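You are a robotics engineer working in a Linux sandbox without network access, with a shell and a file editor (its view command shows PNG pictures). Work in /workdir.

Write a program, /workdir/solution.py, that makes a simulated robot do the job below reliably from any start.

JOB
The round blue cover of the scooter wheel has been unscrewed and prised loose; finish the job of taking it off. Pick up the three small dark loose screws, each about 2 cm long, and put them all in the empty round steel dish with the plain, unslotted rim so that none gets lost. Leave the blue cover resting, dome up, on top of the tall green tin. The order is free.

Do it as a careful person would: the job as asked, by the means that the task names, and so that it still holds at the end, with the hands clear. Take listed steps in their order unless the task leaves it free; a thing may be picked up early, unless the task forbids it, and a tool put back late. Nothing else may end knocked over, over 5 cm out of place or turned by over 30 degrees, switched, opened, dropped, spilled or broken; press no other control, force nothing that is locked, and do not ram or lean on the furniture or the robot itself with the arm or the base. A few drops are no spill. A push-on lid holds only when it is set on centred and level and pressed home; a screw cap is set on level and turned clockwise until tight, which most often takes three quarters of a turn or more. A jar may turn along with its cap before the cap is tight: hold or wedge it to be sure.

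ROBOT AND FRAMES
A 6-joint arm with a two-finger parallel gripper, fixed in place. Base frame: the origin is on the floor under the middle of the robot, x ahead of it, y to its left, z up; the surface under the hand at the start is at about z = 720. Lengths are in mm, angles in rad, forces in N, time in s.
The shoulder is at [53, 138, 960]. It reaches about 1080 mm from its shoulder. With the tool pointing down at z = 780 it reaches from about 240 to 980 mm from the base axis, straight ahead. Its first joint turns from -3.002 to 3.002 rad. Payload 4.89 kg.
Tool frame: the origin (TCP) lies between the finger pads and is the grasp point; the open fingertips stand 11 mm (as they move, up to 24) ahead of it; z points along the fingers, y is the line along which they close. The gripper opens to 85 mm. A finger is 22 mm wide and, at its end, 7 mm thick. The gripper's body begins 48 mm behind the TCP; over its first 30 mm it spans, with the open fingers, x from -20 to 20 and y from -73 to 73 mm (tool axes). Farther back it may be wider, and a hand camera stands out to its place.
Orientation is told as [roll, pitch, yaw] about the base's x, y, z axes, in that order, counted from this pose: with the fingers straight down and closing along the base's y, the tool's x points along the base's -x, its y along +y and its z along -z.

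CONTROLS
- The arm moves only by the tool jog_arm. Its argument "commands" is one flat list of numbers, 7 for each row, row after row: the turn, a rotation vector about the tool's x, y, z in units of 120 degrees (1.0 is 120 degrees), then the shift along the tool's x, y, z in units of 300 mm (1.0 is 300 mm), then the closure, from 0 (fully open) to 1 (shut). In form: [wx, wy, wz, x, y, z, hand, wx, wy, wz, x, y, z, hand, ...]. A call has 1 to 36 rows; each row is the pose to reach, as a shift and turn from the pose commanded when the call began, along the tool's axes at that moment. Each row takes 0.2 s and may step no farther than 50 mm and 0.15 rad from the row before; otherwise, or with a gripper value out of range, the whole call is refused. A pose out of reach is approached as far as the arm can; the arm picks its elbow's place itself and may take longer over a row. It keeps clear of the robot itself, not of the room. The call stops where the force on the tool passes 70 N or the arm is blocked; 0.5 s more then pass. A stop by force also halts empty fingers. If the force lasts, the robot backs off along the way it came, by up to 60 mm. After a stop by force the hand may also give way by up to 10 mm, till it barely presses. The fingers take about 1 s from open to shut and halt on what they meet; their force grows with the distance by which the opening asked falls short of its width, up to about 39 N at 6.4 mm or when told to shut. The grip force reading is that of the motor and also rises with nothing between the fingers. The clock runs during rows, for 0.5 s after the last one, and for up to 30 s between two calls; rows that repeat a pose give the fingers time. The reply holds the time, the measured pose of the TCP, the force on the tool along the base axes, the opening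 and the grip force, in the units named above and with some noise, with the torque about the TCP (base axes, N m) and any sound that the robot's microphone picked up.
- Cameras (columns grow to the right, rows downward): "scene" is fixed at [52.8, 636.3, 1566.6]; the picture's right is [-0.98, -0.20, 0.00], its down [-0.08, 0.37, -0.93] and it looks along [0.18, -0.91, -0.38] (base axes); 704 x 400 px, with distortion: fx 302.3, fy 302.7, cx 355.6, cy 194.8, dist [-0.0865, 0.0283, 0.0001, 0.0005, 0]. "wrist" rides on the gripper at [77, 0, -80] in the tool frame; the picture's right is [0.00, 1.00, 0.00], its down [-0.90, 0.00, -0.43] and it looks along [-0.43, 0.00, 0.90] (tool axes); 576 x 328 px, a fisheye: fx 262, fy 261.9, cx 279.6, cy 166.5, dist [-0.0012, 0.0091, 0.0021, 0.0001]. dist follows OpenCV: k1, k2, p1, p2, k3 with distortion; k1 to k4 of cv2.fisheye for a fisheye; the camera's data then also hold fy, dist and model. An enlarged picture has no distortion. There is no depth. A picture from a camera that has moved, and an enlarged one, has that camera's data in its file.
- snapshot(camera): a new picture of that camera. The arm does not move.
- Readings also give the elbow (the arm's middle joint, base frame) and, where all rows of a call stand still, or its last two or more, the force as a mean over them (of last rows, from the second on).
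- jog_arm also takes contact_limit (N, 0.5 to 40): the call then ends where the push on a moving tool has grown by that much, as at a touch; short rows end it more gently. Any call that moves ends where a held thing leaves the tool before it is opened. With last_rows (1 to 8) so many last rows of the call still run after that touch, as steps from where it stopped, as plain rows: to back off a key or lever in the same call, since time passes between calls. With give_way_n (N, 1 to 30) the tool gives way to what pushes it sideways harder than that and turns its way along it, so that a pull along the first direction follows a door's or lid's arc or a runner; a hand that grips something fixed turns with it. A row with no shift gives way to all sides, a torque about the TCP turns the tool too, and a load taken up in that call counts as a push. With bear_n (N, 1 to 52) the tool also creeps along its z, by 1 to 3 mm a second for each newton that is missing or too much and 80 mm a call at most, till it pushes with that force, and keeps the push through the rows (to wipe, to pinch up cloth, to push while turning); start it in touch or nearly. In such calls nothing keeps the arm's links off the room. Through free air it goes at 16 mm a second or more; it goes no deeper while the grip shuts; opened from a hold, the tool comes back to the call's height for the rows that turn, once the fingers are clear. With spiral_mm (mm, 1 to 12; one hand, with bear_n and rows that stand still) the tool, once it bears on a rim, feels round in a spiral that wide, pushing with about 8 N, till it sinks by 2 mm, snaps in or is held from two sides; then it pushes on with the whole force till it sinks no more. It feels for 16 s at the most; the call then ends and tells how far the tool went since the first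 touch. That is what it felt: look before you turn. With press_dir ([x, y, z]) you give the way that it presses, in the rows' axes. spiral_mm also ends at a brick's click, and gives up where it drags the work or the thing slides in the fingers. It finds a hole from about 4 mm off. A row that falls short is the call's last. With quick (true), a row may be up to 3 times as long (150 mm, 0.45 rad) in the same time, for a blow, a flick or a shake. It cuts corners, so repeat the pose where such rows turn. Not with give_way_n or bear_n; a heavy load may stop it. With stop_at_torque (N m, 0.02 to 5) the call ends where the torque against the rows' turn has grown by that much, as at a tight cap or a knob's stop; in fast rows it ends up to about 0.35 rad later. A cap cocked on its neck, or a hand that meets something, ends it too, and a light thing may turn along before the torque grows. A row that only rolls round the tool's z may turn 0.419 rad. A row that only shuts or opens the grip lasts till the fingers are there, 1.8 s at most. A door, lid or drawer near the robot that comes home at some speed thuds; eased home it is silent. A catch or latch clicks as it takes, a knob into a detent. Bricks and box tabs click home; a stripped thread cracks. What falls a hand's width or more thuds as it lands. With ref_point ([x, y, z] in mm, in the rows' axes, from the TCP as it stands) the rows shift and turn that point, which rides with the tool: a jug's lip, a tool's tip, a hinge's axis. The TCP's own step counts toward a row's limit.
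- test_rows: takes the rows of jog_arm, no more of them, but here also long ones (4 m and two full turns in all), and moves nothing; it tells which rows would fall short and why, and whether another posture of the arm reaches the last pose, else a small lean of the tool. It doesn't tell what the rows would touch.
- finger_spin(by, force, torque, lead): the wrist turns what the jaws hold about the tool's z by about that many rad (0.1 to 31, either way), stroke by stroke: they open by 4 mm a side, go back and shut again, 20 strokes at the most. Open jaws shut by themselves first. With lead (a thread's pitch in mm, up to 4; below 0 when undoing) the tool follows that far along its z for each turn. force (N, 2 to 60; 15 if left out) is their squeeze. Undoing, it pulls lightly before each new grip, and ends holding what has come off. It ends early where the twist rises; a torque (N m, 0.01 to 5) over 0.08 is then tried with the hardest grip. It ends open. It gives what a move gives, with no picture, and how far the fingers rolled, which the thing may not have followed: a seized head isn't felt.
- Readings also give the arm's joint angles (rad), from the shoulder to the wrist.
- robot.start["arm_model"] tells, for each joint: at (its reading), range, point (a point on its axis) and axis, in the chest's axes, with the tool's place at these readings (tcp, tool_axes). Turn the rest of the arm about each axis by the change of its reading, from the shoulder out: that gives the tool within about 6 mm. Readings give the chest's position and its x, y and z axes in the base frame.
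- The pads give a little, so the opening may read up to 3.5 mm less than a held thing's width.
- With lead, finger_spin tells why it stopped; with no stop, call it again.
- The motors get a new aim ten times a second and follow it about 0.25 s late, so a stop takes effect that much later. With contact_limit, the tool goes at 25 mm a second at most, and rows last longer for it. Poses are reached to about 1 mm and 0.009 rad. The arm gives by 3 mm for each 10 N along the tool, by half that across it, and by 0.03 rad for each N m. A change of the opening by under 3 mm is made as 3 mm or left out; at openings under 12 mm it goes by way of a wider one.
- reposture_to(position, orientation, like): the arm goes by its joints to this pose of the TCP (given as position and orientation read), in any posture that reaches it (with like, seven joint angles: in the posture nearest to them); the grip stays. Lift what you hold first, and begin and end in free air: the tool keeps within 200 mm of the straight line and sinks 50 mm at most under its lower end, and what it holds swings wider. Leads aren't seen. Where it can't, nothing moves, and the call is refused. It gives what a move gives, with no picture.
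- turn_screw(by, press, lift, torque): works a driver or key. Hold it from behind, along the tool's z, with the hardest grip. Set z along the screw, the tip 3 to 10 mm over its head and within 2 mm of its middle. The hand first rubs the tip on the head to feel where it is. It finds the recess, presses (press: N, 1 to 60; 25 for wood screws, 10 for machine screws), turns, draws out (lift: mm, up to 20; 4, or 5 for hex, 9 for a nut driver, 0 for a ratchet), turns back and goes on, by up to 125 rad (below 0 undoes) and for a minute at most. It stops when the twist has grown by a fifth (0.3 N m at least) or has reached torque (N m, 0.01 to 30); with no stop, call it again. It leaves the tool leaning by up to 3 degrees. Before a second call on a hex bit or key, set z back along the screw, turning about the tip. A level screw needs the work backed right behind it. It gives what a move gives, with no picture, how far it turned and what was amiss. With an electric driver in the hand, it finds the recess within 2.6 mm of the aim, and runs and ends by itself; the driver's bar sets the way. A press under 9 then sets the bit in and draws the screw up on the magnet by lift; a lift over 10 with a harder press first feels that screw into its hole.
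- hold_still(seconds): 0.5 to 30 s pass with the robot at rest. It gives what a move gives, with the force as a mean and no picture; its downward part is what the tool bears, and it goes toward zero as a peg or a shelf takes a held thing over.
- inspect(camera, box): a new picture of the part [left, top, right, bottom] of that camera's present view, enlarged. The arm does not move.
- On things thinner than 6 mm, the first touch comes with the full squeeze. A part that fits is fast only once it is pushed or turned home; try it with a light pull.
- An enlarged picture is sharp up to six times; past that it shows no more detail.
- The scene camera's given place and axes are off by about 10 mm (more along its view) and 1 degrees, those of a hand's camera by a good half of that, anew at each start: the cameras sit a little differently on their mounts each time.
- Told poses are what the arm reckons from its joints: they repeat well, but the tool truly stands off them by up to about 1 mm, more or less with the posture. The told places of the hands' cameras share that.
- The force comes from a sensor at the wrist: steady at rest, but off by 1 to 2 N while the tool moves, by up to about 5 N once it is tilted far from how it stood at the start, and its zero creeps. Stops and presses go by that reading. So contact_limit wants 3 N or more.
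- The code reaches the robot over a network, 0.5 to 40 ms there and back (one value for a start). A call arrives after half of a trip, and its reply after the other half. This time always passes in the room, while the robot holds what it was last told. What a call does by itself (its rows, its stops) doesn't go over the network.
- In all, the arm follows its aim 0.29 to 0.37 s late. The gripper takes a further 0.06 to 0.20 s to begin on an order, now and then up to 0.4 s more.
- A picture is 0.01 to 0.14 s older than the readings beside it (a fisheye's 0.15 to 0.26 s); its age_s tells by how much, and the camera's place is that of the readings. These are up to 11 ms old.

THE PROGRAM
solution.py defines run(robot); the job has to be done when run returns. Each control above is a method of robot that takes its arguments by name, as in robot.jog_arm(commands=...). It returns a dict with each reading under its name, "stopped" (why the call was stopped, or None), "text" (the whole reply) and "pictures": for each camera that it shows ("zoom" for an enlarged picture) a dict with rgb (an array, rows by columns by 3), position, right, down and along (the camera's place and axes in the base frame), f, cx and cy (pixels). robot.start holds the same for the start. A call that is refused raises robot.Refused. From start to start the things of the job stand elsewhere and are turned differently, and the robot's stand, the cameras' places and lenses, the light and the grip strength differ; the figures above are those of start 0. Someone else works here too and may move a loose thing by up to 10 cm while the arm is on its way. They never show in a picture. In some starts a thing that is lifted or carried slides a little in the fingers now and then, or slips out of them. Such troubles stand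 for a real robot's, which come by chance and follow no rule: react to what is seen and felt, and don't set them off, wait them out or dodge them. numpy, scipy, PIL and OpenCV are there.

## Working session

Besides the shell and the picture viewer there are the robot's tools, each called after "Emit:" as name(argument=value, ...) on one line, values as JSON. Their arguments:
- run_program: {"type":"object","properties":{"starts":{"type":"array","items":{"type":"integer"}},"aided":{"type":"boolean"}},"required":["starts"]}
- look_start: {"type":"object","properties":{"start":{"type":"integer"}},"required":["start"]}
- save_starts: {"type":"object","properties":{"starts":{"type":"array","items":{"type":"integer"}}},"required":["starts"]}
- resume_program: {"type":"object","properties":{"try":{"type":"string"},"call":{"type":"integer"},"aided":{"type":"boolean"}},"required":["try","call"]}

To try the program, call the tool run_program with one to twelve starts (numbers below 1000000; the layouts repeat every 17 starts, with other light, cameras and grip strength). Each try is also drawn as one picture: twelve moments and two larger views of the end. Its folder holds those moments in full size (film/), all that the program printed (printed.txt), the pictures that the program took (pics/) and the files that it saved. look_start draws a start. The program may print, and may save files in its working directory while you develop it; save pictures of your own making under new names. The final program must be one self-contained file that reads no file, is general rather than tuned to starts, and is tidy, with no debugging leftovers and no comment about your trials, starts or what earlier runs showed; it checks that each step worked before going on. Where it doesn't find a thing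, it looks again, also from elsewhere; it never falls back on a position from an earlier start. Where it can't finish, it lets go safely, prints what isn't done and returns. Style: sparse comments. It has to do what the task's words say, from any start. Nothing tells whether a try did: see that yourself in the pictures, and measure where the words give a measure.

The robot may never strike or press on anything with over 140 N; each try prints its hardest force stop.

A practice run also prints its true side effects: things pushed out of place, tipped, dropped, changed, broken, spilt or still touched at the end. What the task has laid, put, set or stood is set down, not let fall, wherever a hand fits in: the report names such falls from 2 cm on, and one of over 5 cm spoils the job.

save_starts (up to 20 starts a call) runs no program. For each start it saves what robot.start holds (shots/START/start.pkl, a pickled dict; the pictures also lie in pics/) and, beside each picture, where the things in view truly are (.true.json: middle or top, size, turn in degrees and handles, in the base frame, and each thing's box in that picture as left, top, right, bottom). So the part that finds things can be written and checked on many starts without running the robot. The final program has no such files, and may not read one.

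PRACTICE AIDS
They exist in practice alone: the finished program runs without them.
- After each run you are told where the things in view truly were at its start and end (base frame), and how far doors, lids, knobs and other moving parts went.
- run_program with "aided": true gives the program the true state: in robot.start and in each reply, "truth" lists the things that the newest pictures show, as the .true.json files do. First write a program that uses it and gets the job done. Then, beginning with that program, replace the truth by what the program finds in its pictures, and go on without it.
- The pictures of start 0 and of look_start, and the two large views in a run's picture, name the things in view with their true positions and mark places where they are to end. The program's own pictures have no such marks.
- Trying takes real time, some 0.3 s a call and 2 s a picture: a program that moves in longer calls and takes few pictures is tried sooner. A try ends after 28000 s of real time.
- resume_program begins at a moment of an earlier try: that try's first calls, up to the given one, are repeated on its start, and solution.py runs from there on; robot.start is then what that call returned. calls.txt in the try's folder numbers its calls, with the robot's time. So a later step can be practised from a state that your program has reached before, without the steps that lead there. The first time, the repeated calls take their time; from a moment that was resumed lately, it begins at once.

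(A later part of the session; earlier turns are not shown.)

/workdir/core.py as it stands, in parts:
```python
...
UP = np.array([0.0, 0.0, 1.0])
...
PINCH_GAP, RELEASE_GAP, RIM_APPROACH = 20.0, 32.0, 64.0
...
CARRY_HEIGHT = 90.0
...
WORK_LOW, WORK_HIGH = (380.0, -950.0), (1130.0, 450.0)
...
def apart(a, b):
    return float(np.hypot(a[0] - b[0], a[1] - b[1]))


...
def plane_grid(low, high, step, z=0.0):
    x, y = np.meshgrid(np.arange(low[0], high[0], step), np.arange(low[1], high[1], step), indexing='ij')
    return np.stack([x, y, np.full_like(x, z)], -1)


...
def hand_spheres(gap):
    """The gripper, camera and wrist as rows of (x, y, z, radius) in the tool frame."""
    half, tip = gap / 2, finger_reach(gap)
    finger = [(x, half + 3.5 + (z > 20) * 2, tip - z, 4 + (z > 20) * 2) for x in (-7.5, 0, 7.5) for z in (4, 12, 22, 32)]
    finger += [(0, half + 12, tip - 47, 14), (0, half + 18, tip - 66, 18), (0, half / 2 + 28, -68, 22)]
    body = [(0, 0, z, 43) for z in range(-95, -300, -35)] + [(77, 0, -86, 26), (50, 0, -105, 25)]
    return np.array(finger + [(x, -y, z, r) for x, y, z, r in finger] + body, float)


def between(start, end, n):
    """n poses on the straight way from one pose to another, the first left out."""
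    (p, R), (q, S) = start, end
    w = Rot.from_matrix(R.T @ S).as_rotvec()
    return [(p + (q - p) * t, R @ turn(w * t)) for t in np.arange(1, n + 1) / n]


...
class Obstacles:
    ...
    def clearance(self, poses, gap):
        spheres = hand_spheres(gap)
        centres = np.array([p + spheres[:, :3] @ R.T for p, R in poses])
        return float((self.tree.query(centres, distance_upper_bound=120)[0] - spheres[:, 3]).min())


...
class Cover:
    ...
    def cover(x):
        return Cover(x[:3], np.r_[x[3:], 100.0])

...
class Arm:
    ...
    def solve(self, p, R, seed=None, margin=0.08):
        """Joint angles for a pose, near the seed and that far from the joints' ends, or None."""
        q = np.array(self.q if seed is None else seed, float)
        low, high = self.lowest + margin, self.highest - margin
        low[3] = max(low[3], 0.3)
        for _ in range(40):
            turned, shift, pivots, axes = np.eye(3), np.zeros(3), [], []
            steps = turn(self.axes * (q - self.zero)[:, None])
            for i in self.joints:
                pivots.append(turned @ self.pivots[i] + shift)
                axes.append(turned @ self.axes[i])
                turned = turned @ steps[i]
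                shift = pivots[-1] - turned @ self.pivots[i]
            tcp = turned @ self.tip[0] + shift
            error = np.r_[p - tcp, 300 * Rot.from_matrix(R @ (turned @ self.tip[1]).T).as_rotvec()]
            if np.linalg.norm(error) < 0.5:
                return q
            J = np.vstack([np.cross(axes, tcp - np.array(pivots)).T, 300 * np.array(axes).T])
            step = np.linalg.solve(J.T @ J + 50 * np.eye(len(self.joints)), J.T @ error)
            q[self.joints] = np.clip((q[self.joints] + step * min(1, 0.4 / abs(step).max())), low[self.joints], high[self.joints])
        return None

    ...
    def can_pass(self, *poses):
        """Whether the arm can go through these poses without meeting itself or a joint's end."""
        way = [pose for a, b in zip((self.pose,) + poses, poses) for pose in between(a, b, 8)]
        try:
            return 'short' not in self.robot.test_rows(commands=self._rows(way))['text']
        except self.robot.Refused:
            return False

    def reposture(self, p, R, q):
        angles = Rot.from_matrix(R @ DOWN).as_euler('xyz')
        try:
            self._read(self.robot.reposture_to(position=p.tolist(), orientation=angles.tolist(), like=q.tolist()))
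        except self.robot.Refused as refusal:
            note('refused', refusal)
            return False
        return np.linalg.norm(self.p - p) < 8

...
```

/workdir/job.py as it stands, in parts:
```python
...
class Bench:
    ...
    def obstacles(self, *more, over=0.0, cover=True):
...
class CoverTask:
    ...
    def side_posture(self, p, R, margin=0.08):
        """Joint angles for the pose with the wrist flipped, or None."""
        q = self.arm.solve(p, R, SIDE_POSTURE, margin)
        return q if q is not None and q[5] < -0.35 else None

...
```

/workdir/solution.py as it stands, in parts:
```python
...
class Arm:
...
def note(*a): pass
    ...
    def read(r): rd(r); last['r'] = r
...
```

```bash
cd /workdir && cat job.py && cat foot.py
```

```text
# ---------------------------------------------------------------- the job

class Bench:
    """What is known of the workplace, and safe ways through it."""

    def __init__(self, arm):
        self.arm = arm
        self.room = self.dish = self.cover = self.tin = None
        self.screws = []

    def survey(self):
        """Look over the bench, calibrate the hand camera and find the things of the job."""
        arm, views = self.arm, []
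        arm.move([arm.p[0], arm.p[1], max(arm.p[2], 1100)], DOWN)
        for shift in ((0, 0, 0), (-35, 45, 0), (30, -50, 20)):
            for tcp, (yaw, pitch, roll) in SURVEY:
                arm.move(np.add(tcp, shift), turn(yaw * UP) @ Rot.from_euler('xy', [roll, pitch]).as_matrix() @ DOWN)
                views.append(arm.look())
            try:
                arm.mount, cloud = calibrate(views)
                room = self.room = Room(views, cloud)
                break
            except Trouble:
                continue
        else:
            raise Trouble('the bench could not be made out')
        note('room', arm.mount, room.table, room.board, room.wheel, room.front, len(cloud))
        self.dish = find_dish(views, room.table, WORK_LOW, WORK_HIGH)
        self.cover = find_cover(views, room.table + WHEEL_HEIGHT)
        self.tin = find_tin(views, room.table)
        for centre, radius in ((self.dish, 90), (self.tin, 100), (self.cover and self.cover.centre, 150)):
            if centre is not None:
                room.forget(centre, radius)
        return views

    def obstacles(self, *more, over=0.0, cover=True):
        clouds = [self.room.things[self.room.things[:, 2] > over], self.room.tyre, *more]
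        if self.dish is not None:
            clouds.append(solid(densely(DISH, 6.0), self.dish, n=120))
        if self.tin is not None:
            clouds.append(solid(densely(TIN + ((0, TIN[1][1]),), 10.0), self.tin))
        if cover and self.cover is not None:
            clouds.append(self.cover.points())
        return Obstacles(*clouds)

    def within_reach(self, p, R):
        """The point, drawn toward the robot as far as the arm needs."""
        pulled = (p - pull * outward(p) for pull in range(0, 300, 20))
        return next((q for q in pulled if self.arm.solve(q, R) is not None), p)

    def travel(self, p, R, *avoid):
        """Go to a pose, rising over what stands in between and feeling the way where it is tight. True on arrival."""
        arm, obstacles = self.arm, self.obstacles(*avoid, *[screw.points() for screw in self.screws])
        gap = max(arm.gap, arm.asked_gap)
        needed = min(24.0, obstacles.clearance([arm.pose, (p, R)], gap) - 1)
        routes = []
        for rise in (None, 0, 40, 80, 130, 180):
            route = [(p, R)]
            if rise is not None:
                z = max(arm.p[2], p[2]) + rise
                route = [(self.within_reach(q - (z - q[2]) * S[:, 2], S), S) for q, S in (arm.pose, (p, R))] + route
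            rooms = [obstacles.clearance(between(a, b, 25), gap) for a, b in zip([arm.pose] + route, route)]
            routes.append((min(*rooms, needed), route, rooms))
            if routes[-1][0] >= needed:
                break
        _, route, rooms = max(routes, key=lambda entry: entry[0])
        for (q, S), room in zip(route, rooms):
            if q is p or min(np.linalg.norm(q - arm.p), np.linalg.norm(q - p)) > 2:
                note('tight', q, room) if room < 18 else None
                arrived = arm.move(q, S, touch=12.0 if room < 18 else None)
                if arm.stopped:
                    return False
        return arrived

    def aim_at(self, spot, distance, swing, lean):
        """Bring the camera about that far from the spot, facing it; swing walks round it."""
        arm, obstacles = self.arm, self.obstacles()
        eye, along = arm.view.tool.T @ (arm.view.pos - arm.view.tcp), arm.view.tool.T @ arm.view.axes[:, 2]
        heading = np.arctan2(spot[1], spot[0]) + swing
        options = itertools.product((0.0, 0.2, -0.2, 0.4, 0.6), (0, 50, 100, 170, 250))
        for more, farther in sorted(options, key=lambda option: 300 * abs(option[0]) + option[1]):
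            R = hand_down(heading, lean + more, toward(heading))
            p = spot - R @ (eye + along * (distance + farther))
            if obstacles.clearance([(p, R)], arm.asked_gap) > 55 and arm.solve(p, R) is not None:
                return self.travel(p, R)
        return False

    def views_of(self, spot, distance, stands):
        return [self.arm.look() for stand in stands if self.aim_at(spot, distance, *stand)]

    def spots(self, near=None):
        """Places to look at that cover the bench, beginning with a likely one."""
        spots = plane_grid((560, -780), (900, 300), 250.0, self.room.table).reshape(-1, 3)
        spots = sorted(spots, key=lambda spot: apart(spot, self.arm.p if near is None else near))
        return spots if near is None else [np.r_[near[:2], self.room.table]] + spots


class ScrewTask:
    """Put the loose screws into the dish."""

    def __init__(self, bench):
        self.bench, self.arm, self.room = bench, bench.arm, bench.room
        self.in_dish, self.doubtful, self.misses, self.leads = [], [], [], []
        self.carried = self.stored = 0

    def run(self, views):
        arm = self.arm
        self.list_screws(views, self.room.board, WORK_LOW, WORK_HIGH, 0.5)
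        if self.bench.dish is None:
            self.view_dish()
        for _ in range(15):
            arm.grip(FULL_GAP)
            screw, views = self.next_screw()
            held = self.pick(screw, views)
            if held is None:
                self.leads.append(screw.centre)
                continue
            try:
                delivered = self.deliver(held)
            finally:
                if arm.holding():
                    self.put_back(screw, held)
            place, self.carried, self.stored = arm.p, self.carried + 1, self.stored + delivered
            arm.grip(FULL_GAP)
            before = len(self.in_dish)
            self.view_dish()
            self.stored = max(self.stored, len(self.in_dish))
            note('stored', self.stored, len(self.in_dish))
            if min(self.carried, len(self.in_dish)) >= SCREW_COUNT:
                return
            if len(self.in_dish) <= before:
                self.leads.append(place)

    def list_screws(self, views, level, low, high, least):
        """Note the screws outside the dish that the views suggest on a level."""
        dish, surface = self.bench.dish, cKDTree(self.room.surfaces[level][:, :2])

        def wanted(xy):
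            outside = dish is None or level > dish[2] or apart(xy, dish) > DISH[1][0] + 5
            new = all(other.level != level or apart(xy, other.centre) > 10 for other in self.doubtful)
            return outside and new and np.hypot(*xy) < 1150 and surface.query(xy)[0] < 150

        low, high = np.maximum(low, surface.mins - 80), np.minimum(high, surface.maxes + 80)
        found = find_screws(views, level, low, high, wanted, least) if views and all(high > low) else []
        self.bench.screws = sorted(found[:SCREW_COUNT], key=lambda screw: len(self.missed_at(screw)))

    def missed_at(self, screw):
        return [R for centre, R in self.misses if apart(centre, screw.centre) < 15]

    def search_spots(self):
        """Where a screw was last in the hand, then the board, then the bench."""
        board, edge, leads = self.room.surfaces[self.room.board], self.room.edge, self.leads[::-1][:3]
        spots = [np.r_[lead[:2], self.room.board] for lead in leads[:1] if lead[0] > edge - 20]
        spots += [np.r_[lead[:2], self.room.table] for lead in leads if lead[0] < edge + 20]
        spots += [np.array([edge + 80, y, self.room.board]) for y in np.percentile(board[:, 1], [80, 35])]
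        return spots + self.bench.spots(self.bench.dish)

    def look_closely(self, screw):
        """The screw as two enlarged views from different sides show it, and those views."""
        def fit(*views):
            return fit_screw(views, screw.centre, screw.level, 8.0)

        # On the bench, the dish may hide it from the front.
        views = []
        for stands in (FRONT_STANDS, TOP_STANDS) if screw.level == self.room.board else (TOP_STANDS, FRONT_STANDS):
            views += [self.arm.zoom(screw.centre, 60) for stand in stands
                      if self.bench.aim_at(screw.centre, 270.0, *stand)]
            views = sorted(views, key=lambda view: fit(view).score)[-2:] if len(views) > 2 else views
            seen = fit(*views)
            if not 0.3 < seen.score < SURE_SCORE:
                break
        note('confirm', screw.centre, screw.score, seen.centre, 'LSI'[round(seen.axis[2])], seen.score)
        return seen, views

    def next_screw(self):
        """A screw outside the dish with close views of it; the search widens until one is found."""
        bench = self.bench
        for spot in [None] + self.search_spots():
            if spot is not None:
                on_board = spot[2] == self.room.board
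                views = bench.views_of(spot, 300.0, FRONT_STANDS + ((0.0, 0.15),) if on_board else TOP_STANDS)
                self.list_screws(views, spot[2], spot[:2] - 230, spot[:2] + 230, 0.45 if on_board else 0.36)
            while bench.screws:
                screw, views = self.look_closely(bench.screws.pop(0))
                fallen = screw.level == self.room.table and any(apart(screw.centre, p) < 150 for p in self.leads)
                if screw.score > (LIKELY_SCORE if fallen else SURE_SCORE):
                    return screw, views
                if screw.score > 0.3:
                    self.doubtful.append(screw)
        raise Trouble('no other loose screw was found')

    def plan_grasp(self, screw, clutter):
        """The hand's turn that takes the screw most surely, or None."""
        tall = self.bench.obstacles(over=screw.level + 36)
        low = Obstacles(clutter, [screw.centre - 100 * UP])
        radial, missed = np.arctan2(screw.centre[1], screw.centre[0]), self.missed_at(screw)
        if screw.standing:
            yaws = [(radial + d, 0.0) for d in np.arange(-8, 9) * np.pi / 16]
        else:
            square_on = radial + (screw.heading - radial + np.pi / 2) % np.pi - np.pi / 2
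            skews = ((0.0, 0), (-0.25, 3), (0.25, 3), (-0.5, 8), (0.5, 8), (np.pi / 2, 12))
            yaws = [(square_on + skew + flip, cost) for skew, cost in skews for flip in (0, -np.pi, np.pi)]
        leans = [(0.0, 0)] + list(itertools.product((0.12, 0.24, 0.38, 0.55, 0.72), range(3)))
        options = []
        for (yaw, cost), (lean, way) in itertools.product(yaws, leans):
            R = hand_down(yaw, lean, toward((radial, yaw, yaw + np.pi)[way]))
            p, gap, bite = screw.grasp(R)
            poses = between((p - HOVER * R[:, 2], R), (p, R), 8)
            room = tall.clearance(poses, gap)
            if abs(yaw - radial) < 2.6 and bite > 2 and room > 7:
                cost += 15 * lean + 25 * abs(R[2, 1]) + 1.5 * abs(yaw - radial) - 4 * min(bite, 5)
                cost += 18 * sum(Rot.from_matrix(R.T @ S).magnitude() < 0.4 for S in missed)
                cost -= min(room, 22) + np.interp(low.clearance(poses, gap), (-3, 2, 10), (-22, 0, 6))
                options.append((cost, p, R))
        for _, p, R in sorted(options, key=lambda option: option[0]):
            if all(self.arm.solve(q, R) is not None for q in (p + 10 * outward(p), p - HOVER * R[:, 2])):
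                note('grasp', p, R[:, 2], R[:, 1], screw.grasp(R)[1:], tall.clearance([(p, R)], 28), low.clearance([(p, R)], 28))
                return R
        return None

    def pick(self, screw, views):
        """Take the screw and lift it; its points in the tool frame, or None."""
        arm, clutter, tries = self.arm, clutter_round(screw, views), len(self.missed_at(screw))
        R = self.plan_grasp(screw, clutter) if tries < 5 else None
        if R is None:
            note('no grasp', screw.centre, tries)
            self.doubtful.append(screw)
            return None
        self.misses.append((screw.centre, R))
        (p, gap, _), back = screw.grasp(R), -R[:, 2]
        arm.grip(gap)
        if not self.bench.travel(p + HOVER * back, R, screw.points(), clutter):
            return None

        # A screw that does not show here has been moved or, if it was found at this place before, is hidden.
        view = arm.zoom(screw.centre, 30)
        note('hover', fit_screw([view], screw.centre, screw.level, 5.0).score)
        if fit_screw([view], screw.centre, screw.level, 5.0).score > LIKELY_SCORE:
            screw = fit_screw(views + [view], screw.centre, screw.level, 3.0)
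        elif tries == 0:
            return None
        p = screw.grasp(R)[0]
        if not arm.follow([(p + 30 * back, R), (p, R)], 8.0, touch=5.0) and np.linalg.norm(arm.p - p) > 2.5 + 2 * tries:
            arm.move(p + HOVER * back, R, 15.0)
            return None
        arm.grip(0.0)
        note('closed', screw.centre, screw.heading, screw.score, arm.p - p, arm.gap)
        held = (screw.points() - arm.p) @ arm.R
        if not 3.5 < arm.gap < 23:
            arm.grip(gap)
        arm.follow([(p + 4 * UP, R), (p + 35 * back, R)], 15.0)
        return held if arm.holding() else None

    def view_dish(self):
        """Look into the dish from above and note where it and the screws in it are."""
        bench, arm = self.bench, self.arm
        for spot in bench.spots(bench.dish):
            bench.aim_at(spot + 20 * UP, 330.0, 0.0, -0.1)
            dish = find_dish([arm.look()], self.room.table, spot[:2] - 200, spot[:2] + 200)
            if dish is not None:
                break
        else:
            raise Trouble('the steel dish was not found')
        bench.dish, self.in_dish, radius = dish, [], DISH[0][0]
        for swing in (0.0, -0.9, 0.9):
            bench.aim_at(dish + 20 * UP, 330.0, swing, -0.1)
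            found = find_screws([arm.zoom(dish + 20 * UP, 85)], dish[2] + DISH[1][1], dish[:2] - radius,
                                dish[:2] + radius, lambda xy: apart(xy, dish) < radius, 0.44, 9.0)
            # The highlights that meet in the middle of the floor look a little like a screw.
            found = [screw for screw in found if apart(screw.centre, dish) < DISH[1][0]
                     and (apart(screw.centre, dish) > 25 or screw.score > 0.54)]
            self.in_dish = max(self.in_dish, found, key=len)
            if len(self.in_dish) >= min(self.carried, SCREW_COUNT):
                return

    @staticmethod
    def release_pose(held, R, spot):
        """The TCP at which the held screw, or else a fingertip, is just over the spot."""
        lowest = (np.vstack([held, fingertips(np.ptp(held[:, 1]) + 12)]) @ R.T)[:, 2].min()
        return np.r_[(spot - R @ held.mean(0))[:2], spot[2] + 0.7 - lowest]

    def plan_release(self, held, blocked):
        """The pose that sets the held screw on a free part of the dish's floor."""
< truncated lines 286-292 >
...lf.release_pose(held, R, floor + shift)
            room = obstacles.clearance(between((p - 110 * R[:, 2], R), (p, R), 8), gap)
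            cost = 15 * lean + 2 * abs(yaw) - 0.02 * np.linalg.norm(shift) - min(room, 14)
            options.append((cost + 20 * sum(apart(p, q) < 14 for q in blocked), p, R))
        for _, p, R in sorted(options, key=lambda option: option[0]):
            if self.arm.solve(p, R) is not None:
                note('release', p, R[:, 2], obstacles.clearance([(p, R)], gap))
                return p, R
        raise Trouble('the dish is out of reach')

    def dish_in_place(self):
        dish = self.bench.dish
        seen = find_dish([self.arm.look()], dish[2], dish[:2] - 30, dish[:2] + 30, 0.28)
        return seen is not None and apart(seen, dish) < 8

    def deliver(self, held):
        """Set the held screw down in the dish. False if it left the fingers before that."""
        arm, blocked = self.arm, []
        for _ in range(5):
            p, R = self.plan_release(held, blocked)
            above, released = p - 110 * R[:, 2], False
            if self.bench.travel(above, R):
                if arm.move(p - 45 * R[:, 2], R, 25.0) and self.dish_in_place() and arm.move(p - 18 * R[:, 2], R, 15.0):
                    arm.move(p, R, 6.0, touch=4.0)
                    released = arm.holding() and np.linalg.norm(arm.p - p) < 13
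                    blocked.append(p)
                note('set down', released, arm.p - p, arm.gap)
                if released:
                    arm.grip(arm.gap + 12)
                arm.move(above, R, 20.0)
            if arm.holding():
                self.view_dish()
            if not arm.holding():
                return released
        raise Trouble('the screw could not be set down in the dish')

    def put_back(self, screw, held):
        arm, R = self.arm, self.misses[-1][1]
        p = self.release_pose(held, R, np.r_[screw.centre[:2], screw.level])
        self.bench.travel(p - HOVER * R[:, 2], R)
        arm.move(p, R, 6.0, touch=4.0)
        arm.grip(arm.gap + 12)
        arm.move(p - HOVER * R[:, 2], R, 15.0)


class CoverTask:
    """Take the cover by its rim with a level hand and rest it on the tin."""

    def __init__(self, bench):
        self.bench, self.arm, self.room = bench, bench.arm, bench.room
        self.seat_height = self.room.table + TIN[1][1] - SEAT_DEPTH
        self.upright = self.arm.q
        self.placed = False

    def run(self):
        arm, bench = self.arm, self.bench
        for _ in range(6):
            self.locate()
            if self.is_seated():
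                return
            heading = self.pinch()
            if heading is None:
                continue
            home = arm.pose
            try:
                self.carry_to_tin(heading)
            finally:
                if arm.holding():
                    self.put_back(home)
            self.look_after_carry()
        if bench.cover is not None and bench.tin is not None:
            self.is_seated()

    def is_seated(self):
        """Note whether the cover rests on the tin; True if it is also well centred."""
        cover, tin = self.bench.cover, self.bench.tin
        note('result', cover.centre - tin, cover.centre[2] - self.seat_height, cover.tilt)
        self.placed = apart(cover.centre, tin) < 45 and abs(cover.centre[2] - self.seat_height) < 12 and cover.tilt < 0.17
        return self.placed and apart(cover.centre, tin) < 18

    def locate(self):
        """Look from above for whichever of the cover and the tin is not known."""
        bench, table = self.bench, self.room.table
        for spot in bench.spots(self.room.wheel - (0, 200, 0)):
            if bench.cover is None or bench.tin is None:
                self.turn_hand_down()
                views = bench.views_of(spot + 100 * UP, 400.0, ((-0.6, 0.0), (0.0, 0.0), (0.6, 0.0)))
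                bench.cover = bench.cover or find_cover(views, table + WHEEL_HEIGHT)
                bench.tin = find_tin(views, table) if bench.tin is None else bench.tin
        if bench.cover is None or bench.tin is None:
            raise Trouble('the cover or the green tin was not found')

    def turn_hand_down(self):
        arm = self.arm
        if arm.q[5] < 0:
            arm.move(np.r_[arm.p[:2], max(arm.p[2], 1060)])
            if not any(arm.reposture(np.array(p, float), DOWN, self.upright) for p in TURNING_PLACES):
                raise Trouble('the hand cannot be turned down')

    def turn_hand_level(self, centre):
        """Go to where the level hand overlooks the cover, with the wrist flipped. The heading it faces."""
        arm, obstacles, headings = self.arm, self.bench.obstacles(), []
        for heading in np.arange(-1.7, 1.2, 0.1):
            pose = self.overlook(centre, heading, 85), hand_level(heading)
            if self.side_posture(*pose) is not None and obstacles.clearance([pose], FULL_GAP) > 5:
                headings.append(heading)
        for heading in sorted(headings, key=lambda h: abs(h - np.median(headings))):
            p, R = self.overlook(centre, heading, max(190, 1020 - centre[2])), hand_level(heading)
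            q = self.side_posture(p, R)
            if arm.q[5] < 0:
                arrived = arm.follow([(np.r_[arm.p[:2], max(arm.p[2], 980)], arm.R), (p, R)])
            else:
                arrived = q is not None and any(self.bench.travel(np.array(start), DOWN) and arm.reposture(p, R, q)
                                                for start in TURNING_PLACES)
            if arrived:
                return heading
        raise Trouble('the hand cannot be turned level at the cover')

    def side_posture(self, p, R, margin=0.08):
        """Joint angles for the pose with the wrist flipped, or None."""
        q = self.arm.solve(p, R, SIDE_POSTURE, margin)
        return q if q is not None and q[5] < -0.35 else None

    @staticmethod
    def overlook(centre, heading, height):
        return centre - 185 * toward(heading) + height * UP

    def view_from_side(self, centre, heading, heights):
        views = []
        for height in heights:
            self.arm.move(self.overlook(centre, heading, height), hand_level(heading))
            views.append(self.arm.look())
        return views

    def pinch_headings(self, cover):
        """Headings from which the rim can be pinched, those with most room under it first."""
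        top = plane_grid((self.room.front, cover.centre[1] - 450), cover.centre + 450, 8.0, self.room.table)
        obstacles, options = self.bench.obstacles(top.reshape(-1, 3), cover=False), []
        for heading in np.arange(-1.7, 1.2, 0.05):
            p, R = cover.pinch(heading)
            before = p - 0.85 * RIM_APPROACH * R[:, 2]
            room = obstacles.clearance(between((before, R), (p, R), 5), PINCH_GAP)
            q = self.side_posture(before, R, 0.06)
            if room > -2 and q is not None and self.arm.solve(p, R, q) is not None:
                options.append((min(room, 10) - 60 * max(q[3] - 2.68, 0) - abs(q[3] - 2.5), heading))
        note('headings', sorted(options, reverse=True)[:4])
        return [heading for _, heading in sorted(options, reverse=True)]

    def pinch(self):
        """Take the cover by its rim. The heading it is held from, or None."""
        arm, bench = self.arm, self.bench
        centre = bench.cover.centre
        if not self.pinch_headings(bench.cover):
            raise Trouble('no part of the rim of the cover can be reached')
        heading = self.turn_hand_level(centre)
        arm.grip(FULL_GAP)
        cover = bench.cover = find_cover(self.view_from_side(centre, heading, (170, 85)), centre[2], centre)
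        if cover is None or apart(cover.centre, centre) > 25:
            return None
        for heading in self.pinch_headings(cover)[:12]:
            p, R = cover.pinch(heading)
            p, before = p + 1.5 * UP, p + 1.5 * UP - 0.85 * RIM_APPROACH * R[:, 2]
            if arm.can_pass((before + 45 * UP, R), (before, R), (p, R)):
                break
        else:
            raise Trouble('the arm cannot pass to the rim of the cover')
        arm.grip(PINCH_GAP)
        arm.move(before + 45 * UP, R, 25.0)
        if arm.move(before, R, 15.0, touch=10.0):
            arm.move(p, R, 8.0, touch=6.0)
        note('at rim', heading, arm.p - p)
        if np.linalg.norm(arm.p - p) < 9:
            arm.grip(0.0)
            note('pinched', arm.gap)
            if arm.holding() and arm.gap < 10:
                return heading
        self.let_go(PINCH_GAP)
        return None

    def let_go(self, gap):
        arm = self.arm
        arm.grip(gap)
        arm.move(arm.p - RIM_APPROACH * arm.R[:, 2], step=12.0)
        arm.move(arm.p + 70 * UP, step=25.0)

    def seat_heading(self, heading):
        """The heading, near the given one, that leaves the hand most room at the tin."""
        seat = Cover(np.r_[self.bench.tin[:2], self.seat_height])
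        obstacles, options = Obstacles(self.room.things, self.room.tyre), []
        for h in np.arange(-1.5, 0.3, 0.1):
            p, R = seat.pinch(h)
            if all(self.side_posture(q, R, 0.15) is not None for q in (p + CARRY_HEIGHT * UP, p - RIM_APPROACH * R[:, 2])):
                room = obstacles.clearance(between((p - RIM_APPROACH * R[:, 2], R), (p, R), 3), RELEASE_GAP)
                options.append((min(room, 40) - 10 * abs(h - heading), h))
        return max(options)[1] if options else heading

    def carry_to_tin(self, heading):
        """Carry the pinched cover over and set it down on the tin, unless it leaves the fingers."""
        arm, bench = self.arm, self.bench
        p, R = Cover(np.zeros(3)).pinch(heading)
        centre, normal = R.T @ -p, R.T @ UP
        heading = self.seat_heading(heading)

        def over(xy, height):
            """The hand's pose with the cover level and its middle that high over its seat."""
            R = hand_level(heading)
            R = turn(np.cross(R @ normal, UP)) @ R
            return np.r_[xy[:2], self.seat_height + height] - R @ centre, R

        def carry(*poses, step=20.0, touch=None):
            arm.follow(list(poses), step, touch)
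            return arm.holding()

        def look():
            """A new view, which also tells how the cover now sits in the fingers."""
            nonlocal centre, normal
            cover = fit_held_cover(arm.look(), Cover(arm.p + arm.R @ centre, arm.R @ normal))
            note('held', cover.centre, cover.normal, arm.gap)
            centre, normal = arm.R.T @ (cover.centre - arm.p), arm.R.T @ cover.normal
            return arm.view

        lifted, goal = (arm.p + 50 * UP, arm.R), over(bench.tin, CARRY_HEIGHT)
        p, R = between(lifted, goal, 4)[0]
        if not carry((arm.p + 8 * UP, arm.R), lifted, (np.r_[p[:2], goal[0][2]], R), goal, step=35.0):
            return
        for shift in ((0, 0, 0), (0, 130, 0), (-110, -60, 0), (90, -90, 0)):
            for _ in range(3):
                p, R = over(bench.tin + shift, CARRY_HEIGHT)
                if apart(p, arm.p) > 4 and not carry((p, R)):
                    return
                tin = find_tin([look()], self.room.table, bench.tin)
                if tin is None:
                    break
                moved, shift = apart(tin, bench.tin + shift) > 6, np.zeros(3)
                bench.tin = tin if moved else (tin + bench.tin) / 2
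                if not moved:
                    if carry(over(bench.tin, 18), step=20.0):
                        carry(over(bench.tin, -1.5), step=5.0, touch=5.0)
                        note('seated', arm.p + arm.R @ centre, arm.gap)
                        self.let_go(RELEASE_GAP)
                    return
        bench.tin = None

    def put_back(self, home):
        arm, (p, R) = self.arm, home
        height = self.seat_height + CARRY_HEIGHT + 10
        arm.follow([(np.r_[arm.p[:2], height], arm.R), (np.r_[p[:2], height], R), (p + 20 * UP, R)], 20.0)
        arm.move(p, R, 5.0, 6.0)
        self.let_go(PINCH_GAP)

    def look_after_carry(self):
        """See where the cover is now, from where the hand let go of it or lost it."""
        arm, bench = self.arm, self.bench
        heading, seated = np.arctan2(arm.R[1, 2], arm.R[0, 2]), arm.asked_gap > 0
        centre = arm.p + (PINCH_RADIUS + RIM_APPROACH) * toward(heading) - 70 * UP
        arm.grip(FULL_GAP)
        views = self.view_from_side(centre, heading, (70, 150))
        bench.cover = find_cover(views, centre[2] if seated else self.room.table + WHEEL_HEIGHT / 2, centre)
        tin = find_tin(views, self.room.table, bench.tin)
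        bench.tin = bench.tin if tin is None else tin


def run(robot):
    bench = Bench(Arm(robot))
    try:
        views = bench.survey()
    except (Trouble, robot.Refused) as trouble:
        print(f'Nothing is done: {trouble}.')
        return
    screws, cover = ScrewTask(bench), CoverTask(bench)
    for step in (lambda: screws.run(views), cover.run):
        try:
            step()
        except (Trouble, robot.Refused) as trouble:
            print(f'Gave up a step: {trouble}.')
    if screws.stored < SCREW_COUNT:
        print(f'Not done: only {screws.stored} of {SCREW_COUNT} screws are in the dish.')
    if not cover.placed:
        print('Not done: the cover is not resting on the green tin.')
    if screws.stored >= SCREW_COUNT and cover.placed:
        print('Done: the screws are in the dish and the cover rests on the tin.')


# ---- dev only
import pickle, time, traceback
_LOG, _TXT, _T = [], [], [0.0]
def _fmt(x):
    if isinstance(x, (float, np.floating)): return f'{x:.2f}'
    if isinstance(x, np.ndarray): return '[' + ' '.join(f'{v:.1f}' if abs(x).max() > 3 else f'{v:.3f}' for v in x.ravel()) + ']'
    if isinstance(x, (list, tuple)): return '(' + ', '.join(_fmt(v) for v in x) + ')'
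    return str(x)[:110]
def note(*a):
    _TXT.append(f'{_T[0]:6.1f} #{len(_LOG)-1} ' + ' '.join(_fmt(x) for x in a))
class _Spy:
    def __init__(s, robot): s.r = robot; s.start = robot.start; s.Refused = robot.Refused; s.truth = None
    def __getattr__(s, n):
        def call(**k):
            r = getattr(s.r, n)(**k)
            _T[0] = r.get('time', _T[0]); _Spy.truth = r.get('truth')
            for l in r['text'].split('\n'):
                if any(w in l for w in ('sound', 'thud', 'heard')): note('SOUND', l)
            return r
        return call
_init = View.__init__
def _vinit(s, pic, tcp, tool, gap, mount):
    _init(s, pic, tcp, tool, gap, mount)
    _LOG.append(dict(pic=pic, p=tcp, R=tool, gap=gap, mount=mount, truth=getattr(_Spy, 'truth', None), tag=f'{_T[0]}'))
View.__init__ = _vinit
_run = run
def run(robot):
    t = time.process_time()
    try:
        _run(_Spy(robot))
    except Exception:
        print(traceback.format_exc()[-900:])
    finally:
        note('cpu', time.process_time() - t)
        open('notes.txt', 'w').write('\n'.join(_TXT) + '\n')
        pickle.dump(_LOG, open('log.pkl', 'wb'))
```

```bash
cd /workdir && sed -n 392,580p core.py
```

```text
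# ---------------------------------------------------------------- the dish, the cover and the tin

def find_dish(views, table, low, high, least=0.52):
    """The foot of the round dish with a plain rim and a blank floor, or None."""
    step, pad = 2.0, 90
    v, u = np.mgrid[-42:43, -42:43] * step
    rho, phi = np.hypot(u, v), np.arctan2(v, u)
    total = weight = 0.0
    for view, (radius, height) in itertools.product(views, DISH):
        grid = plane_grid(np.subtract(low, pad), np.add(high, pad), step, table + height)
        uv = view.project(grid)
        flat = sample(smooth(view.rgb, max(0.5, 0.4 * step * view.f[0] / (view.pos[2] - table))), uv)
        steep = np.float32(np.clip(3 * unit(view.pos - grid)[..., 2] - 2, 0, 1))
        seen = cv2.erode(sample(view.clear, uv), square(5)) * steep
        edges = edge_field(flat, 0.7, 0.03) * seen[..., None]
        ring = np.exp(-0.5 * ((rho - radius) / 1.6) ** 2)
        kernel = ring = ring / ring.sum()
        if (radius, height) == DISH[1]:
            inside = (rho > 15) & (rho < radius - 9)
            kernel = ring - inside / inside.sum()
        for i, wave in enumerate((np.cos, np.sin)):
            total = total + cv2.filter2D(edges[..., i], -1, kernel * wave(2 * phi))
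        weight = weight + cv2.filter2D(seen, -1, ring)
    score = total / np.maximum(weight, min(0.3 * weight.max() + 0.7, 2.5))
    best = np.unravel_index(score.argmax(), score.shape)
    note('dish', grid[best][:2], score[best])
    return np.r_[grid[best][:2], table] if score[best] > least else None


def colour_strength(view, colour):
    """Positive where the picture shows the colour, crossing zero halfway up a blurred edge."""
    r, g, b = cv2.split(smooth(view.rgb, 0.8))
    if colour == 'blue':
        chroma, least = b - (r + 2 * g) / 3, 0.2 * b + 7
    else:
        chroma, least = np.minimum(g - r, 4 * (g - b)) - 2 * np.maximum(r - b, 0), 0.13 * g + 2.5
    return chroma - np.maximum(least, 0.45 * cv2.dilate(chroma, square(5)))


def outlines(view, colour):
    """For each large patch of the colour, the rays along the unhidden part of its outline."""
    free = view.clear.copy()
    if colour == 'green':
        free[ndimage.binary_dilation(colour_strength(view, 'blue') > 0, iterations=3)] = 0
    free = cv2.erode(free, square(5))
    mask = np.uint8(cv2.resize(colour_strength(view, colour), None, fx=3, fy=3) > 0)
    mask = cv2.morphologyEx(cv2.morphologyEx(mask, cv2.MORPH_OPEN, square(5)), cv2.MORPH_CLOSE, square(13))
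    found = []
    for contour in cv2.findContours(mask, cv2.RETR_EXTERNAL, cv2.CHAIN_APPROX_NONE)[0]:
        if cv2.contourArea(contour) > 9 * 500:
            uv = (contour[::8, 0] + 0.5) / 3 - 0.5
            uv = uv[free[tuple(np.int32(np.round(uv)).T[::-1])] > 0]
            if len(uv) > 30:
                found.append((view, view.local_rays(uv) @ view.axes.T))
    return found


def outline_error(view, rays, points):
    """How far (mm) each ray passes outside the convex outline of the points."""
    d = points - view.pos
    along = unit(unit(d).mean(0))
    across = np.column_stack(frame_on(along))
    flat = d @ across / np.maximum(d @ along, 1.0)[:, None]
    hull = flat[cv2.convexHull(np.float32(flat), returnPoints=False)[:, 0]]
    normal = unit((np.roll(hull, -1, 0) - hull) @ [[0, -1], [1, 0]])
    cos = np.maximum(rays @ along, 0.1)
    beyond = (rays @ across / cos[:, None]) @ normal.T - np.sum(normal * hull, 1)
    return max(np.linalg.norm(d.mean(0)), 200.0) * cos * beyond.max(1)


def fit_outlines(patches, model, x, spreads=(20, 5, 1.2), prior=0.01):
    """Parameters that lay the model's silhouette on the patches, starting from x."""
    first = np.array(x, float)

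    def errors(step):
        points = model(first + step)
        return np.concatenate([outline_error(*patch, points) for patch in patches] + [step * prior])

    step = np.zeros(len(first))
    for spread in spreads:
        step = optimize.least_squares(errors, step, loss='cauchy', f_scale=spread, max_nfev=25).x
    return first + step


def find_by_outline(views, colour, model, height, placed, expected):
    """The model's parameters that most of the coloured outlines agree on, or None.

    Fits start from the expected parameters and from placed(point), for each patch's point at the height.
    """
    patches = [patch for view in views for patch in outlines(view, colour)]

    def agreeing(x, tolerance):
        points = model(x)
        return [p for p in patches if np.percentile(abs(outline_error(*p, points)), 35) < tolerance]

    def support(x):
        return sum(np.sum(abs(outline_error(*p, model(x))) < 2.5) for p in agreeing(x, 3.5))

    def refine(x):
        for tolerance in (25, 6):
            x = fit_outlines(agreeing(x, tolerance), model, x)
        return x

    fits = [] if expected is None else [refine(expected)]
    for view, rays in sorted(patches, key=lambda p: -len(p[1]))[:6]:
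        ray = unit(rays.mean(0))
        explained = any(np.median(abs(outline_error(view, rays, model(x)))) < 3.5 for x in fits)
        if ray[2] < -0.12 and not explained:
            guess = placed(view.pos + ray * (height - view.pos[2]) / ray[2])
            fits.append(refine(fit_outlines([(view, rays)], model, guess, (20, 5), 0.1)))
    best = max(fits, key=support, default=None)
    note(colour, best, None if best is None else (support(best), len(agreeing(best, 3.5)), len(views)))
    if best is None or support(best) < 70 or len(agreeing(best, 3.5)) < min(2, len(views)):
        return None
    return best


class Cover:
    """The cover by the middle of its rim and its normal."""

    def __init__(self, centre, normal=UP):
        self.centre, self.normal = np.array(centre, float), unit(normal)
        self.tilt = float(np.arccos(min(self.normal[2], 1.0)))

    def silhouette(self):
        return solid(COVER, self.centre, self.normal)

    def points(self):
        return solid(densely(COVER, 10.0), self.centre, self.normal, 90)

    def pinch(self, heading):
        """The hand's pose that pinches the rim, pointing toward the heading."""
        R = hand_level(heading, self.normal)
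        return self.centre - PINCH_RADIUS * np.cross(self.normal, R[:, 0]) + PINCH_HEIGHT * self.normal, R


def find_cover(views, height, expected=None):
    """The cover, looked for at about that height and round an expected middle, or None."""
    def cover(x):
        return Cover(x[:3], np.r_[x[3:], 100.0])

    x = find_by_outline(views, 'blue', lambda x: cover(x).silhouette(), height, lambda point: np.r_[point, 0, 0],
                        None if expected is None else np.r_[expected, 0, 0])
    return None if x is None else cover(x)


def fit_held_cover(view, cover):
    """The cover, tipped about the fingers as the view shows it."""
    def tipped(angles):
        swing = turn(np.r_[angles, 0] / 100)
        return Cover(view.tcp + swing @ (cover.centre - view.tcp), swing @ cover.normal)

    patches = [p for p in outlines(view, 'blue') if np.median(abs(outline_error(*p, cover.silhouette()))) < 25]
    return tipped(fit_outlines(patches, lambda angles: tipped(angles).silhouette(), np.zeros(2), (6, 1.2), 0.3))


def find_tin(views, table, expected=None):
    """The foot of the upright green tin, or None."""
    xy = find_by_outline(views, 'green', lambda xy: solid(TIN, np.r_[xy, table]), table + TIN[1][1] / 2,
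                         lambda point: point[:2], None if expected is None else expected[:2])
    return None if xy is None else np.r_[xy, table]


# ---------------------------------------------------------------- the screws

class Screw:
    """A screw on a level surface, by its axis from tip to head: standing on either end, or lying."""

    def __init__(self, xy, level, axis, score=0.0):
        self.level, self.axis, self.score = level, axis, score
        self.standing = abs(axis[2]) > 0.9
        self.centre = np.array([xy[0], xy[1], level + (10.0 if self.standing else 4.6)])
        self.heading = np.arctan2(axis[1], axis[0])

    def points(self, part=HEAD + SHANK, n=8):
        return solid(part, self.centre - 10 * self.axis, self.axis, n)

    def grasp(self, R):
        """For the hand turned so: the TCP, the opening, and how far the pads overlap the screw's higher end."""
        end = self.centre + 7 * np.sign(self.axis[2]) * self.axis
        across = (self.points() - end) @ R[:, 1]
        middle, gap = end + R[:, 1] * (across.min() + across.max()) / 2, np.ptp(across) + 16
        lowest = (np.vstack([fingertips(12.0), fingertips(gap)]) @ R.T)[:, 2].min()
        z = self.level + (5.0 if self.standing else 0.7) - lowest
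        x = np.linspace(-9, 9, 19)
        depth = (middle[2] - z - R[2, 0] * x) / R[2, 2]
        bite = np.minimum(finger_reach(12.0) - depth, 11 - abs(x))
```

```bash
cd /workdir && sed -n 278,300p job.py; grep -n "note(" core.py job.py | wc -l; awk 'length > 120 {print FILENAME": "FNR": "length}' core.py job.py; python3 -m pyflakes --version 2>&1 | head -1
```

```text
    @staticmethod
    def release_pose(held, R, spot):
        """The TCP at which the held screw, or else a fingertip, is just over the spot."""
        lowest = (np.vstack([held, fingertips(np.ptp(held[:, 1]) + 12)]) @ R.T)[:, 2].min()
        return np.r_[(spot - R @ held.mean(0))[:2], spot[2] + 0.7 - lowest]

    def plan_release(self, held, blocked):
        """The pose that sets the held screw on a free part of the dish's floor."""
        floor, gap = self.bench.dish + DISH[1][1] * UP, np.ptp(held[:, 1]) + 12
        obstacles = self.bench.obstacles(*[screw.points() for screw in self.in_dish])
        shifts = [np.zeros(3)] + [r * toward(a) for r in (15, 30) for a in np.arange(10) * np.pi / 5]
        options = []
        for shift, yaw, lean in itertools.product(shifts, (0.0, -0.6, 0.6), (0.0, 0.2, 0.4)):
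            R = hand_down(np.arctan2(floor[1], floor[0]) + yaw, lean, outward(floor))
            p = self.release_pose(held, R, floor + shift)
            room = obstacles.clearance(between((p - 110 * R[:, 2], R), (p, R), 8), gap)
            cost = 15 * lean + 2 * abs(yaw) - 0.02 * np.linalg.norm(shift) - min(room, 14)
            options.append((cost + 20 * sum(apart(p, q) < 14 for q in blocked), p, R))
        for _, p, R in sorted(options, key=lambda option: option[0]):
            if self.arm.solve(p, R) is not None:
                note('release', p, R[:, 2], obstacles.clearance([(p, R)], gap))
                return p, R
        raise Trouble('the dish is out of reach')
22
core.py: 135: 121
core.py: 745: 130
job.py: 219: 129
job.py: 369: 122
job.py: 483: 123
python3.13: No module named pyflakes
```

```bash
cd /workdir && sed -n 328,392p core.py
```

```text
        log = np.log(view.rgb.mean(-1, dtype=np.float32) + 10)
        inner, outer = (view.project(edges + (d, 0, 0)) for d in (2.5, -2.5))
        contrast += (np.tanh(4 * (sample(log, inner) - sample(log, outer))) * sample(view.clear, inner)).sum(1)
    return np.concatenate([edges[contrast.argmax()] + (d, 0, 0) for d in np.arange(0, high[0] - low[0], 4.5)])


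def commonest_level(z):
    counts, edges = np.histogram(z, np.arange(z.min() - 5, z.max() + 6))
    level = edges[ndimage.gaussian_filter1d(counts * 1.0, 1.5).argmax()]
    for _ in range(6):
        level = np.median(z[abs(z - level) < 6])
    return float(level)


def find_wheel(cloud, table):
    """Middle of the wheel that lies on the bench."""
    high = cloud[(cloud[:, 2] > table + 40) & (cloud[:, 2] < table + WHEEL_HEIGHT + 8)]
    section = cKDTree(densely(WHEEL, 0.5))

    def misfit(xy):
        off = section.query(np.column_stack([ranges(high, xy), high[:, 2] - table]), distance_upper_bound=20)[0]
        return -np.sum(1 / (1 + (off / 4) ** 2))

    xy = min(plane_grid(WORK_LOW, WORK_HIGH, 15.0)[..., :2].reshape(-1, 2), key=misfit)
    return np.r_[optimize.minimize(misfit, xy, method='Nelder-Mead').x, table]


class Room:
    """The levels of the bench and of the raised board, and what stands in the way."""

    def __init__(self, views, cloud):
        low = abs(cloud[:, 2] - BENCH_HEIGHT) < 40
        if low.sum() < 30:
            raise Trouble('the bench is not in sight')
        self.table = commonest_level(cloud[low, 2])
        self.wheel = find_wheel(cloud, self.table)
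        tops, board = find_surfaces(views, self.wheel)
        self.board = float(board[0, 2])
        self.edge = board[:, 0].min()
        bench = cloud[(abs(cloud[:, 2] - self.table) < 4) & (cloud[:, 0] < self.edge - 40)]
        self.surfaces = {self.table: bench, self.board: board}
        self.front = np.percentile(bench[:, 0], 0.5) - 10

        # Matches by likeness alone count only next to matched features.
        tops = tops[cKDTree(cloud[abs(cloud[:, 2] - self.board) > 30]).query(tops)[0] < 35]
        unseen = plane_grid((WORK_LOW[0], WORK_HIGH[1] - 70), np.add(WORK_HIGH, 250), 20.0, self.table + 280)
        things = np.vstack([cloud, tops, board, board - 10 * UP, board - 20 * UP, unseen.reshape(-1, 3)])
        self.things = things[(things[:, 2] > self.table + 15) & (things[:, 0] > self.front)]
        self.forget(self.wheel, WHEEL_RADIUS + 25)
        self.tyre = solid(densely(WHEEL, 4.0), self.wheel, n=300)

    def forget(self, centre, radius):
        """Drop the points of a thing that has a model of its own."""
        self.things = self.things[ranges(self.things, centre) > radius]


class Obstacles:
    def __init__(self, *clouds):
        self.tree = cKDTree(np.vstack(clouds))

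    def clearance(self, poses, gap):
        spheres = hand_spheres(gap)
        centres = np.array([p + spheres[:, :3] @ R.T for p, R in poses])
        return float((self.tree.query(centres, distance_upper_bound=120)[0] - spheres[:, 3]).min())
```

```bash
cd /workdir && cp core.py core_v5.py && cp job.py job_v5.py && python3 - <<'EOF'
import re
c = open('core.py').read()
def rep(s, a, b):
    assert s.count(a) == 1, (a, s.count(a))
    return s.replace(a, b)
c = rep(c, """    finger = [(x, half + 3.5 + (z > 20) * 2, tip - z, 4 + (z > 20) * 2) for x in (-7.5, 0, 7.5) for z in (4, 12, 22, 32)]
""", """    finger = [(x, half + r - 0.5, tip - z, r) for x in (-7.5, 0, 7.5) for z, r in ((4, 4), (12, 4), (22, 6), (32, 6))]
""")
c = rep(c, """            q[self.joints] = np.clip((q[self.joints] + step * min(1, 0.4 / abs(step).max())), low[self.joints], high[self.joints])
""", """            step *= min(1, 0.4 / abs(step).max())
            q[self.joints] = np.clip(q[self.joints] + step, low[self.joints], high[self.joints])
""")
c = rep(c, """        except self.robot.Refused as refusal:
            note('refused', refusal)
""", """        except self.robot.Refused:
            note('refused')
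""")
c = rep(c, """        unseen = plane_grid((WORK_LOW[0]""", """        # What lies beyond the surveyed area counts as tall.
        unseen = plane_grid((WORK_LOW[0]""")
open('core.py', 'w').write(c)
j = open('job.py').read()
j = rep(j, """        self.placed = apart(cover.centre, tin) < 45 and abs(cover.centre[2] - self.seat_height) < 12 and cover.tilt < 0.17
        return self.placed and apart(cover.centre, tin) < 18
""", """        off = apart(cover.centre, tin)
        self.placed = off < 45 and abs(cover.centre[2] - self.seat_height) < 12 and cover.tilt < 0.17
        return self.placed and off < 18
""")
j = rep(j, """            if all(self.side_posture(q, R, 0.15) is not None for q in (p + CARRY_HEIGHT * UP, p - RIM_APPROACH * R[:, 2])):
                room = obstacles.clearance(between((p - RIM_APPROACH * R[:, 2], R), (p, R), 3), RELEASE_GAP)
""", """            clear = p - RIM_APPROACH * R[:, 2]
            if all(self.side_posture(q, R, 0.15) is not None for q in (p + CARRY_HEIGHT * UP, clear)):
                room = obstacles.clearance(between((clear, R), (p, R), 3), RELEASE_GAP)
""")
open('job.py', 'w').write(j)
EOF
cat > final.sh <<'EOF'
cat core.py job.py | grep -v 'note(' > solution.py && python3 -c "import solution" && awk 'length > 120 {print FILENAME": "FNR": "length}' solution.py
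EOF
sh final.sh; wc -l solution.py; grep -n "note\|force\b" solution.py
python3 - <<'EOF'
import ast, collections, re
src = open('/workdir/solution.py').read()
tree = ast.parse(src)
names = collections.Counter(re.findall(r'[A-Za-z_][A-Za-z_0-9]*', src))
# defined but used once
for n in ast.walk(tree):
    if isinstance(n, (ast.FunctionDef, ast.ClassDef)) and names[n.name] < 2: print('unused def', n.name)
    if isinstance(n, ast.Attribute) and isinstance(n.ctx, ast.Store) and len(re.findall(r'\.' + n.attr + r'\b', src)) < 2: print('unused attr', n.attr)
for n in tree.body:
    if isinstance(n, ast.Assign):
        for t in ast.walk(n.targets[0]):
            if isinstance(t, ast.Name) and names[t.id] < 2: print('unused const', t.id)
for f in ast.walk(tree):
    if isinstance(f, ast.FunctionDef):
        loads = {x.id for x in ast.walk(f) if isinstance(x, ast.Name) and isinstance(x.ctx, ast.Load)}
        stores = {x.id for x in ast.walk(f) if isinstance(x, ast.Name) and isinstance(x.ctx, ast.Store)} | {a.arg for a in f.args.args}
        un = stores - loads - {'_', 'self'}
        if un: print(f.name, 'unused', un)
EOF
```

```text
1362 solution.py
1053:        """Look into the dish from above and note where it and the screws in it are."""
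```

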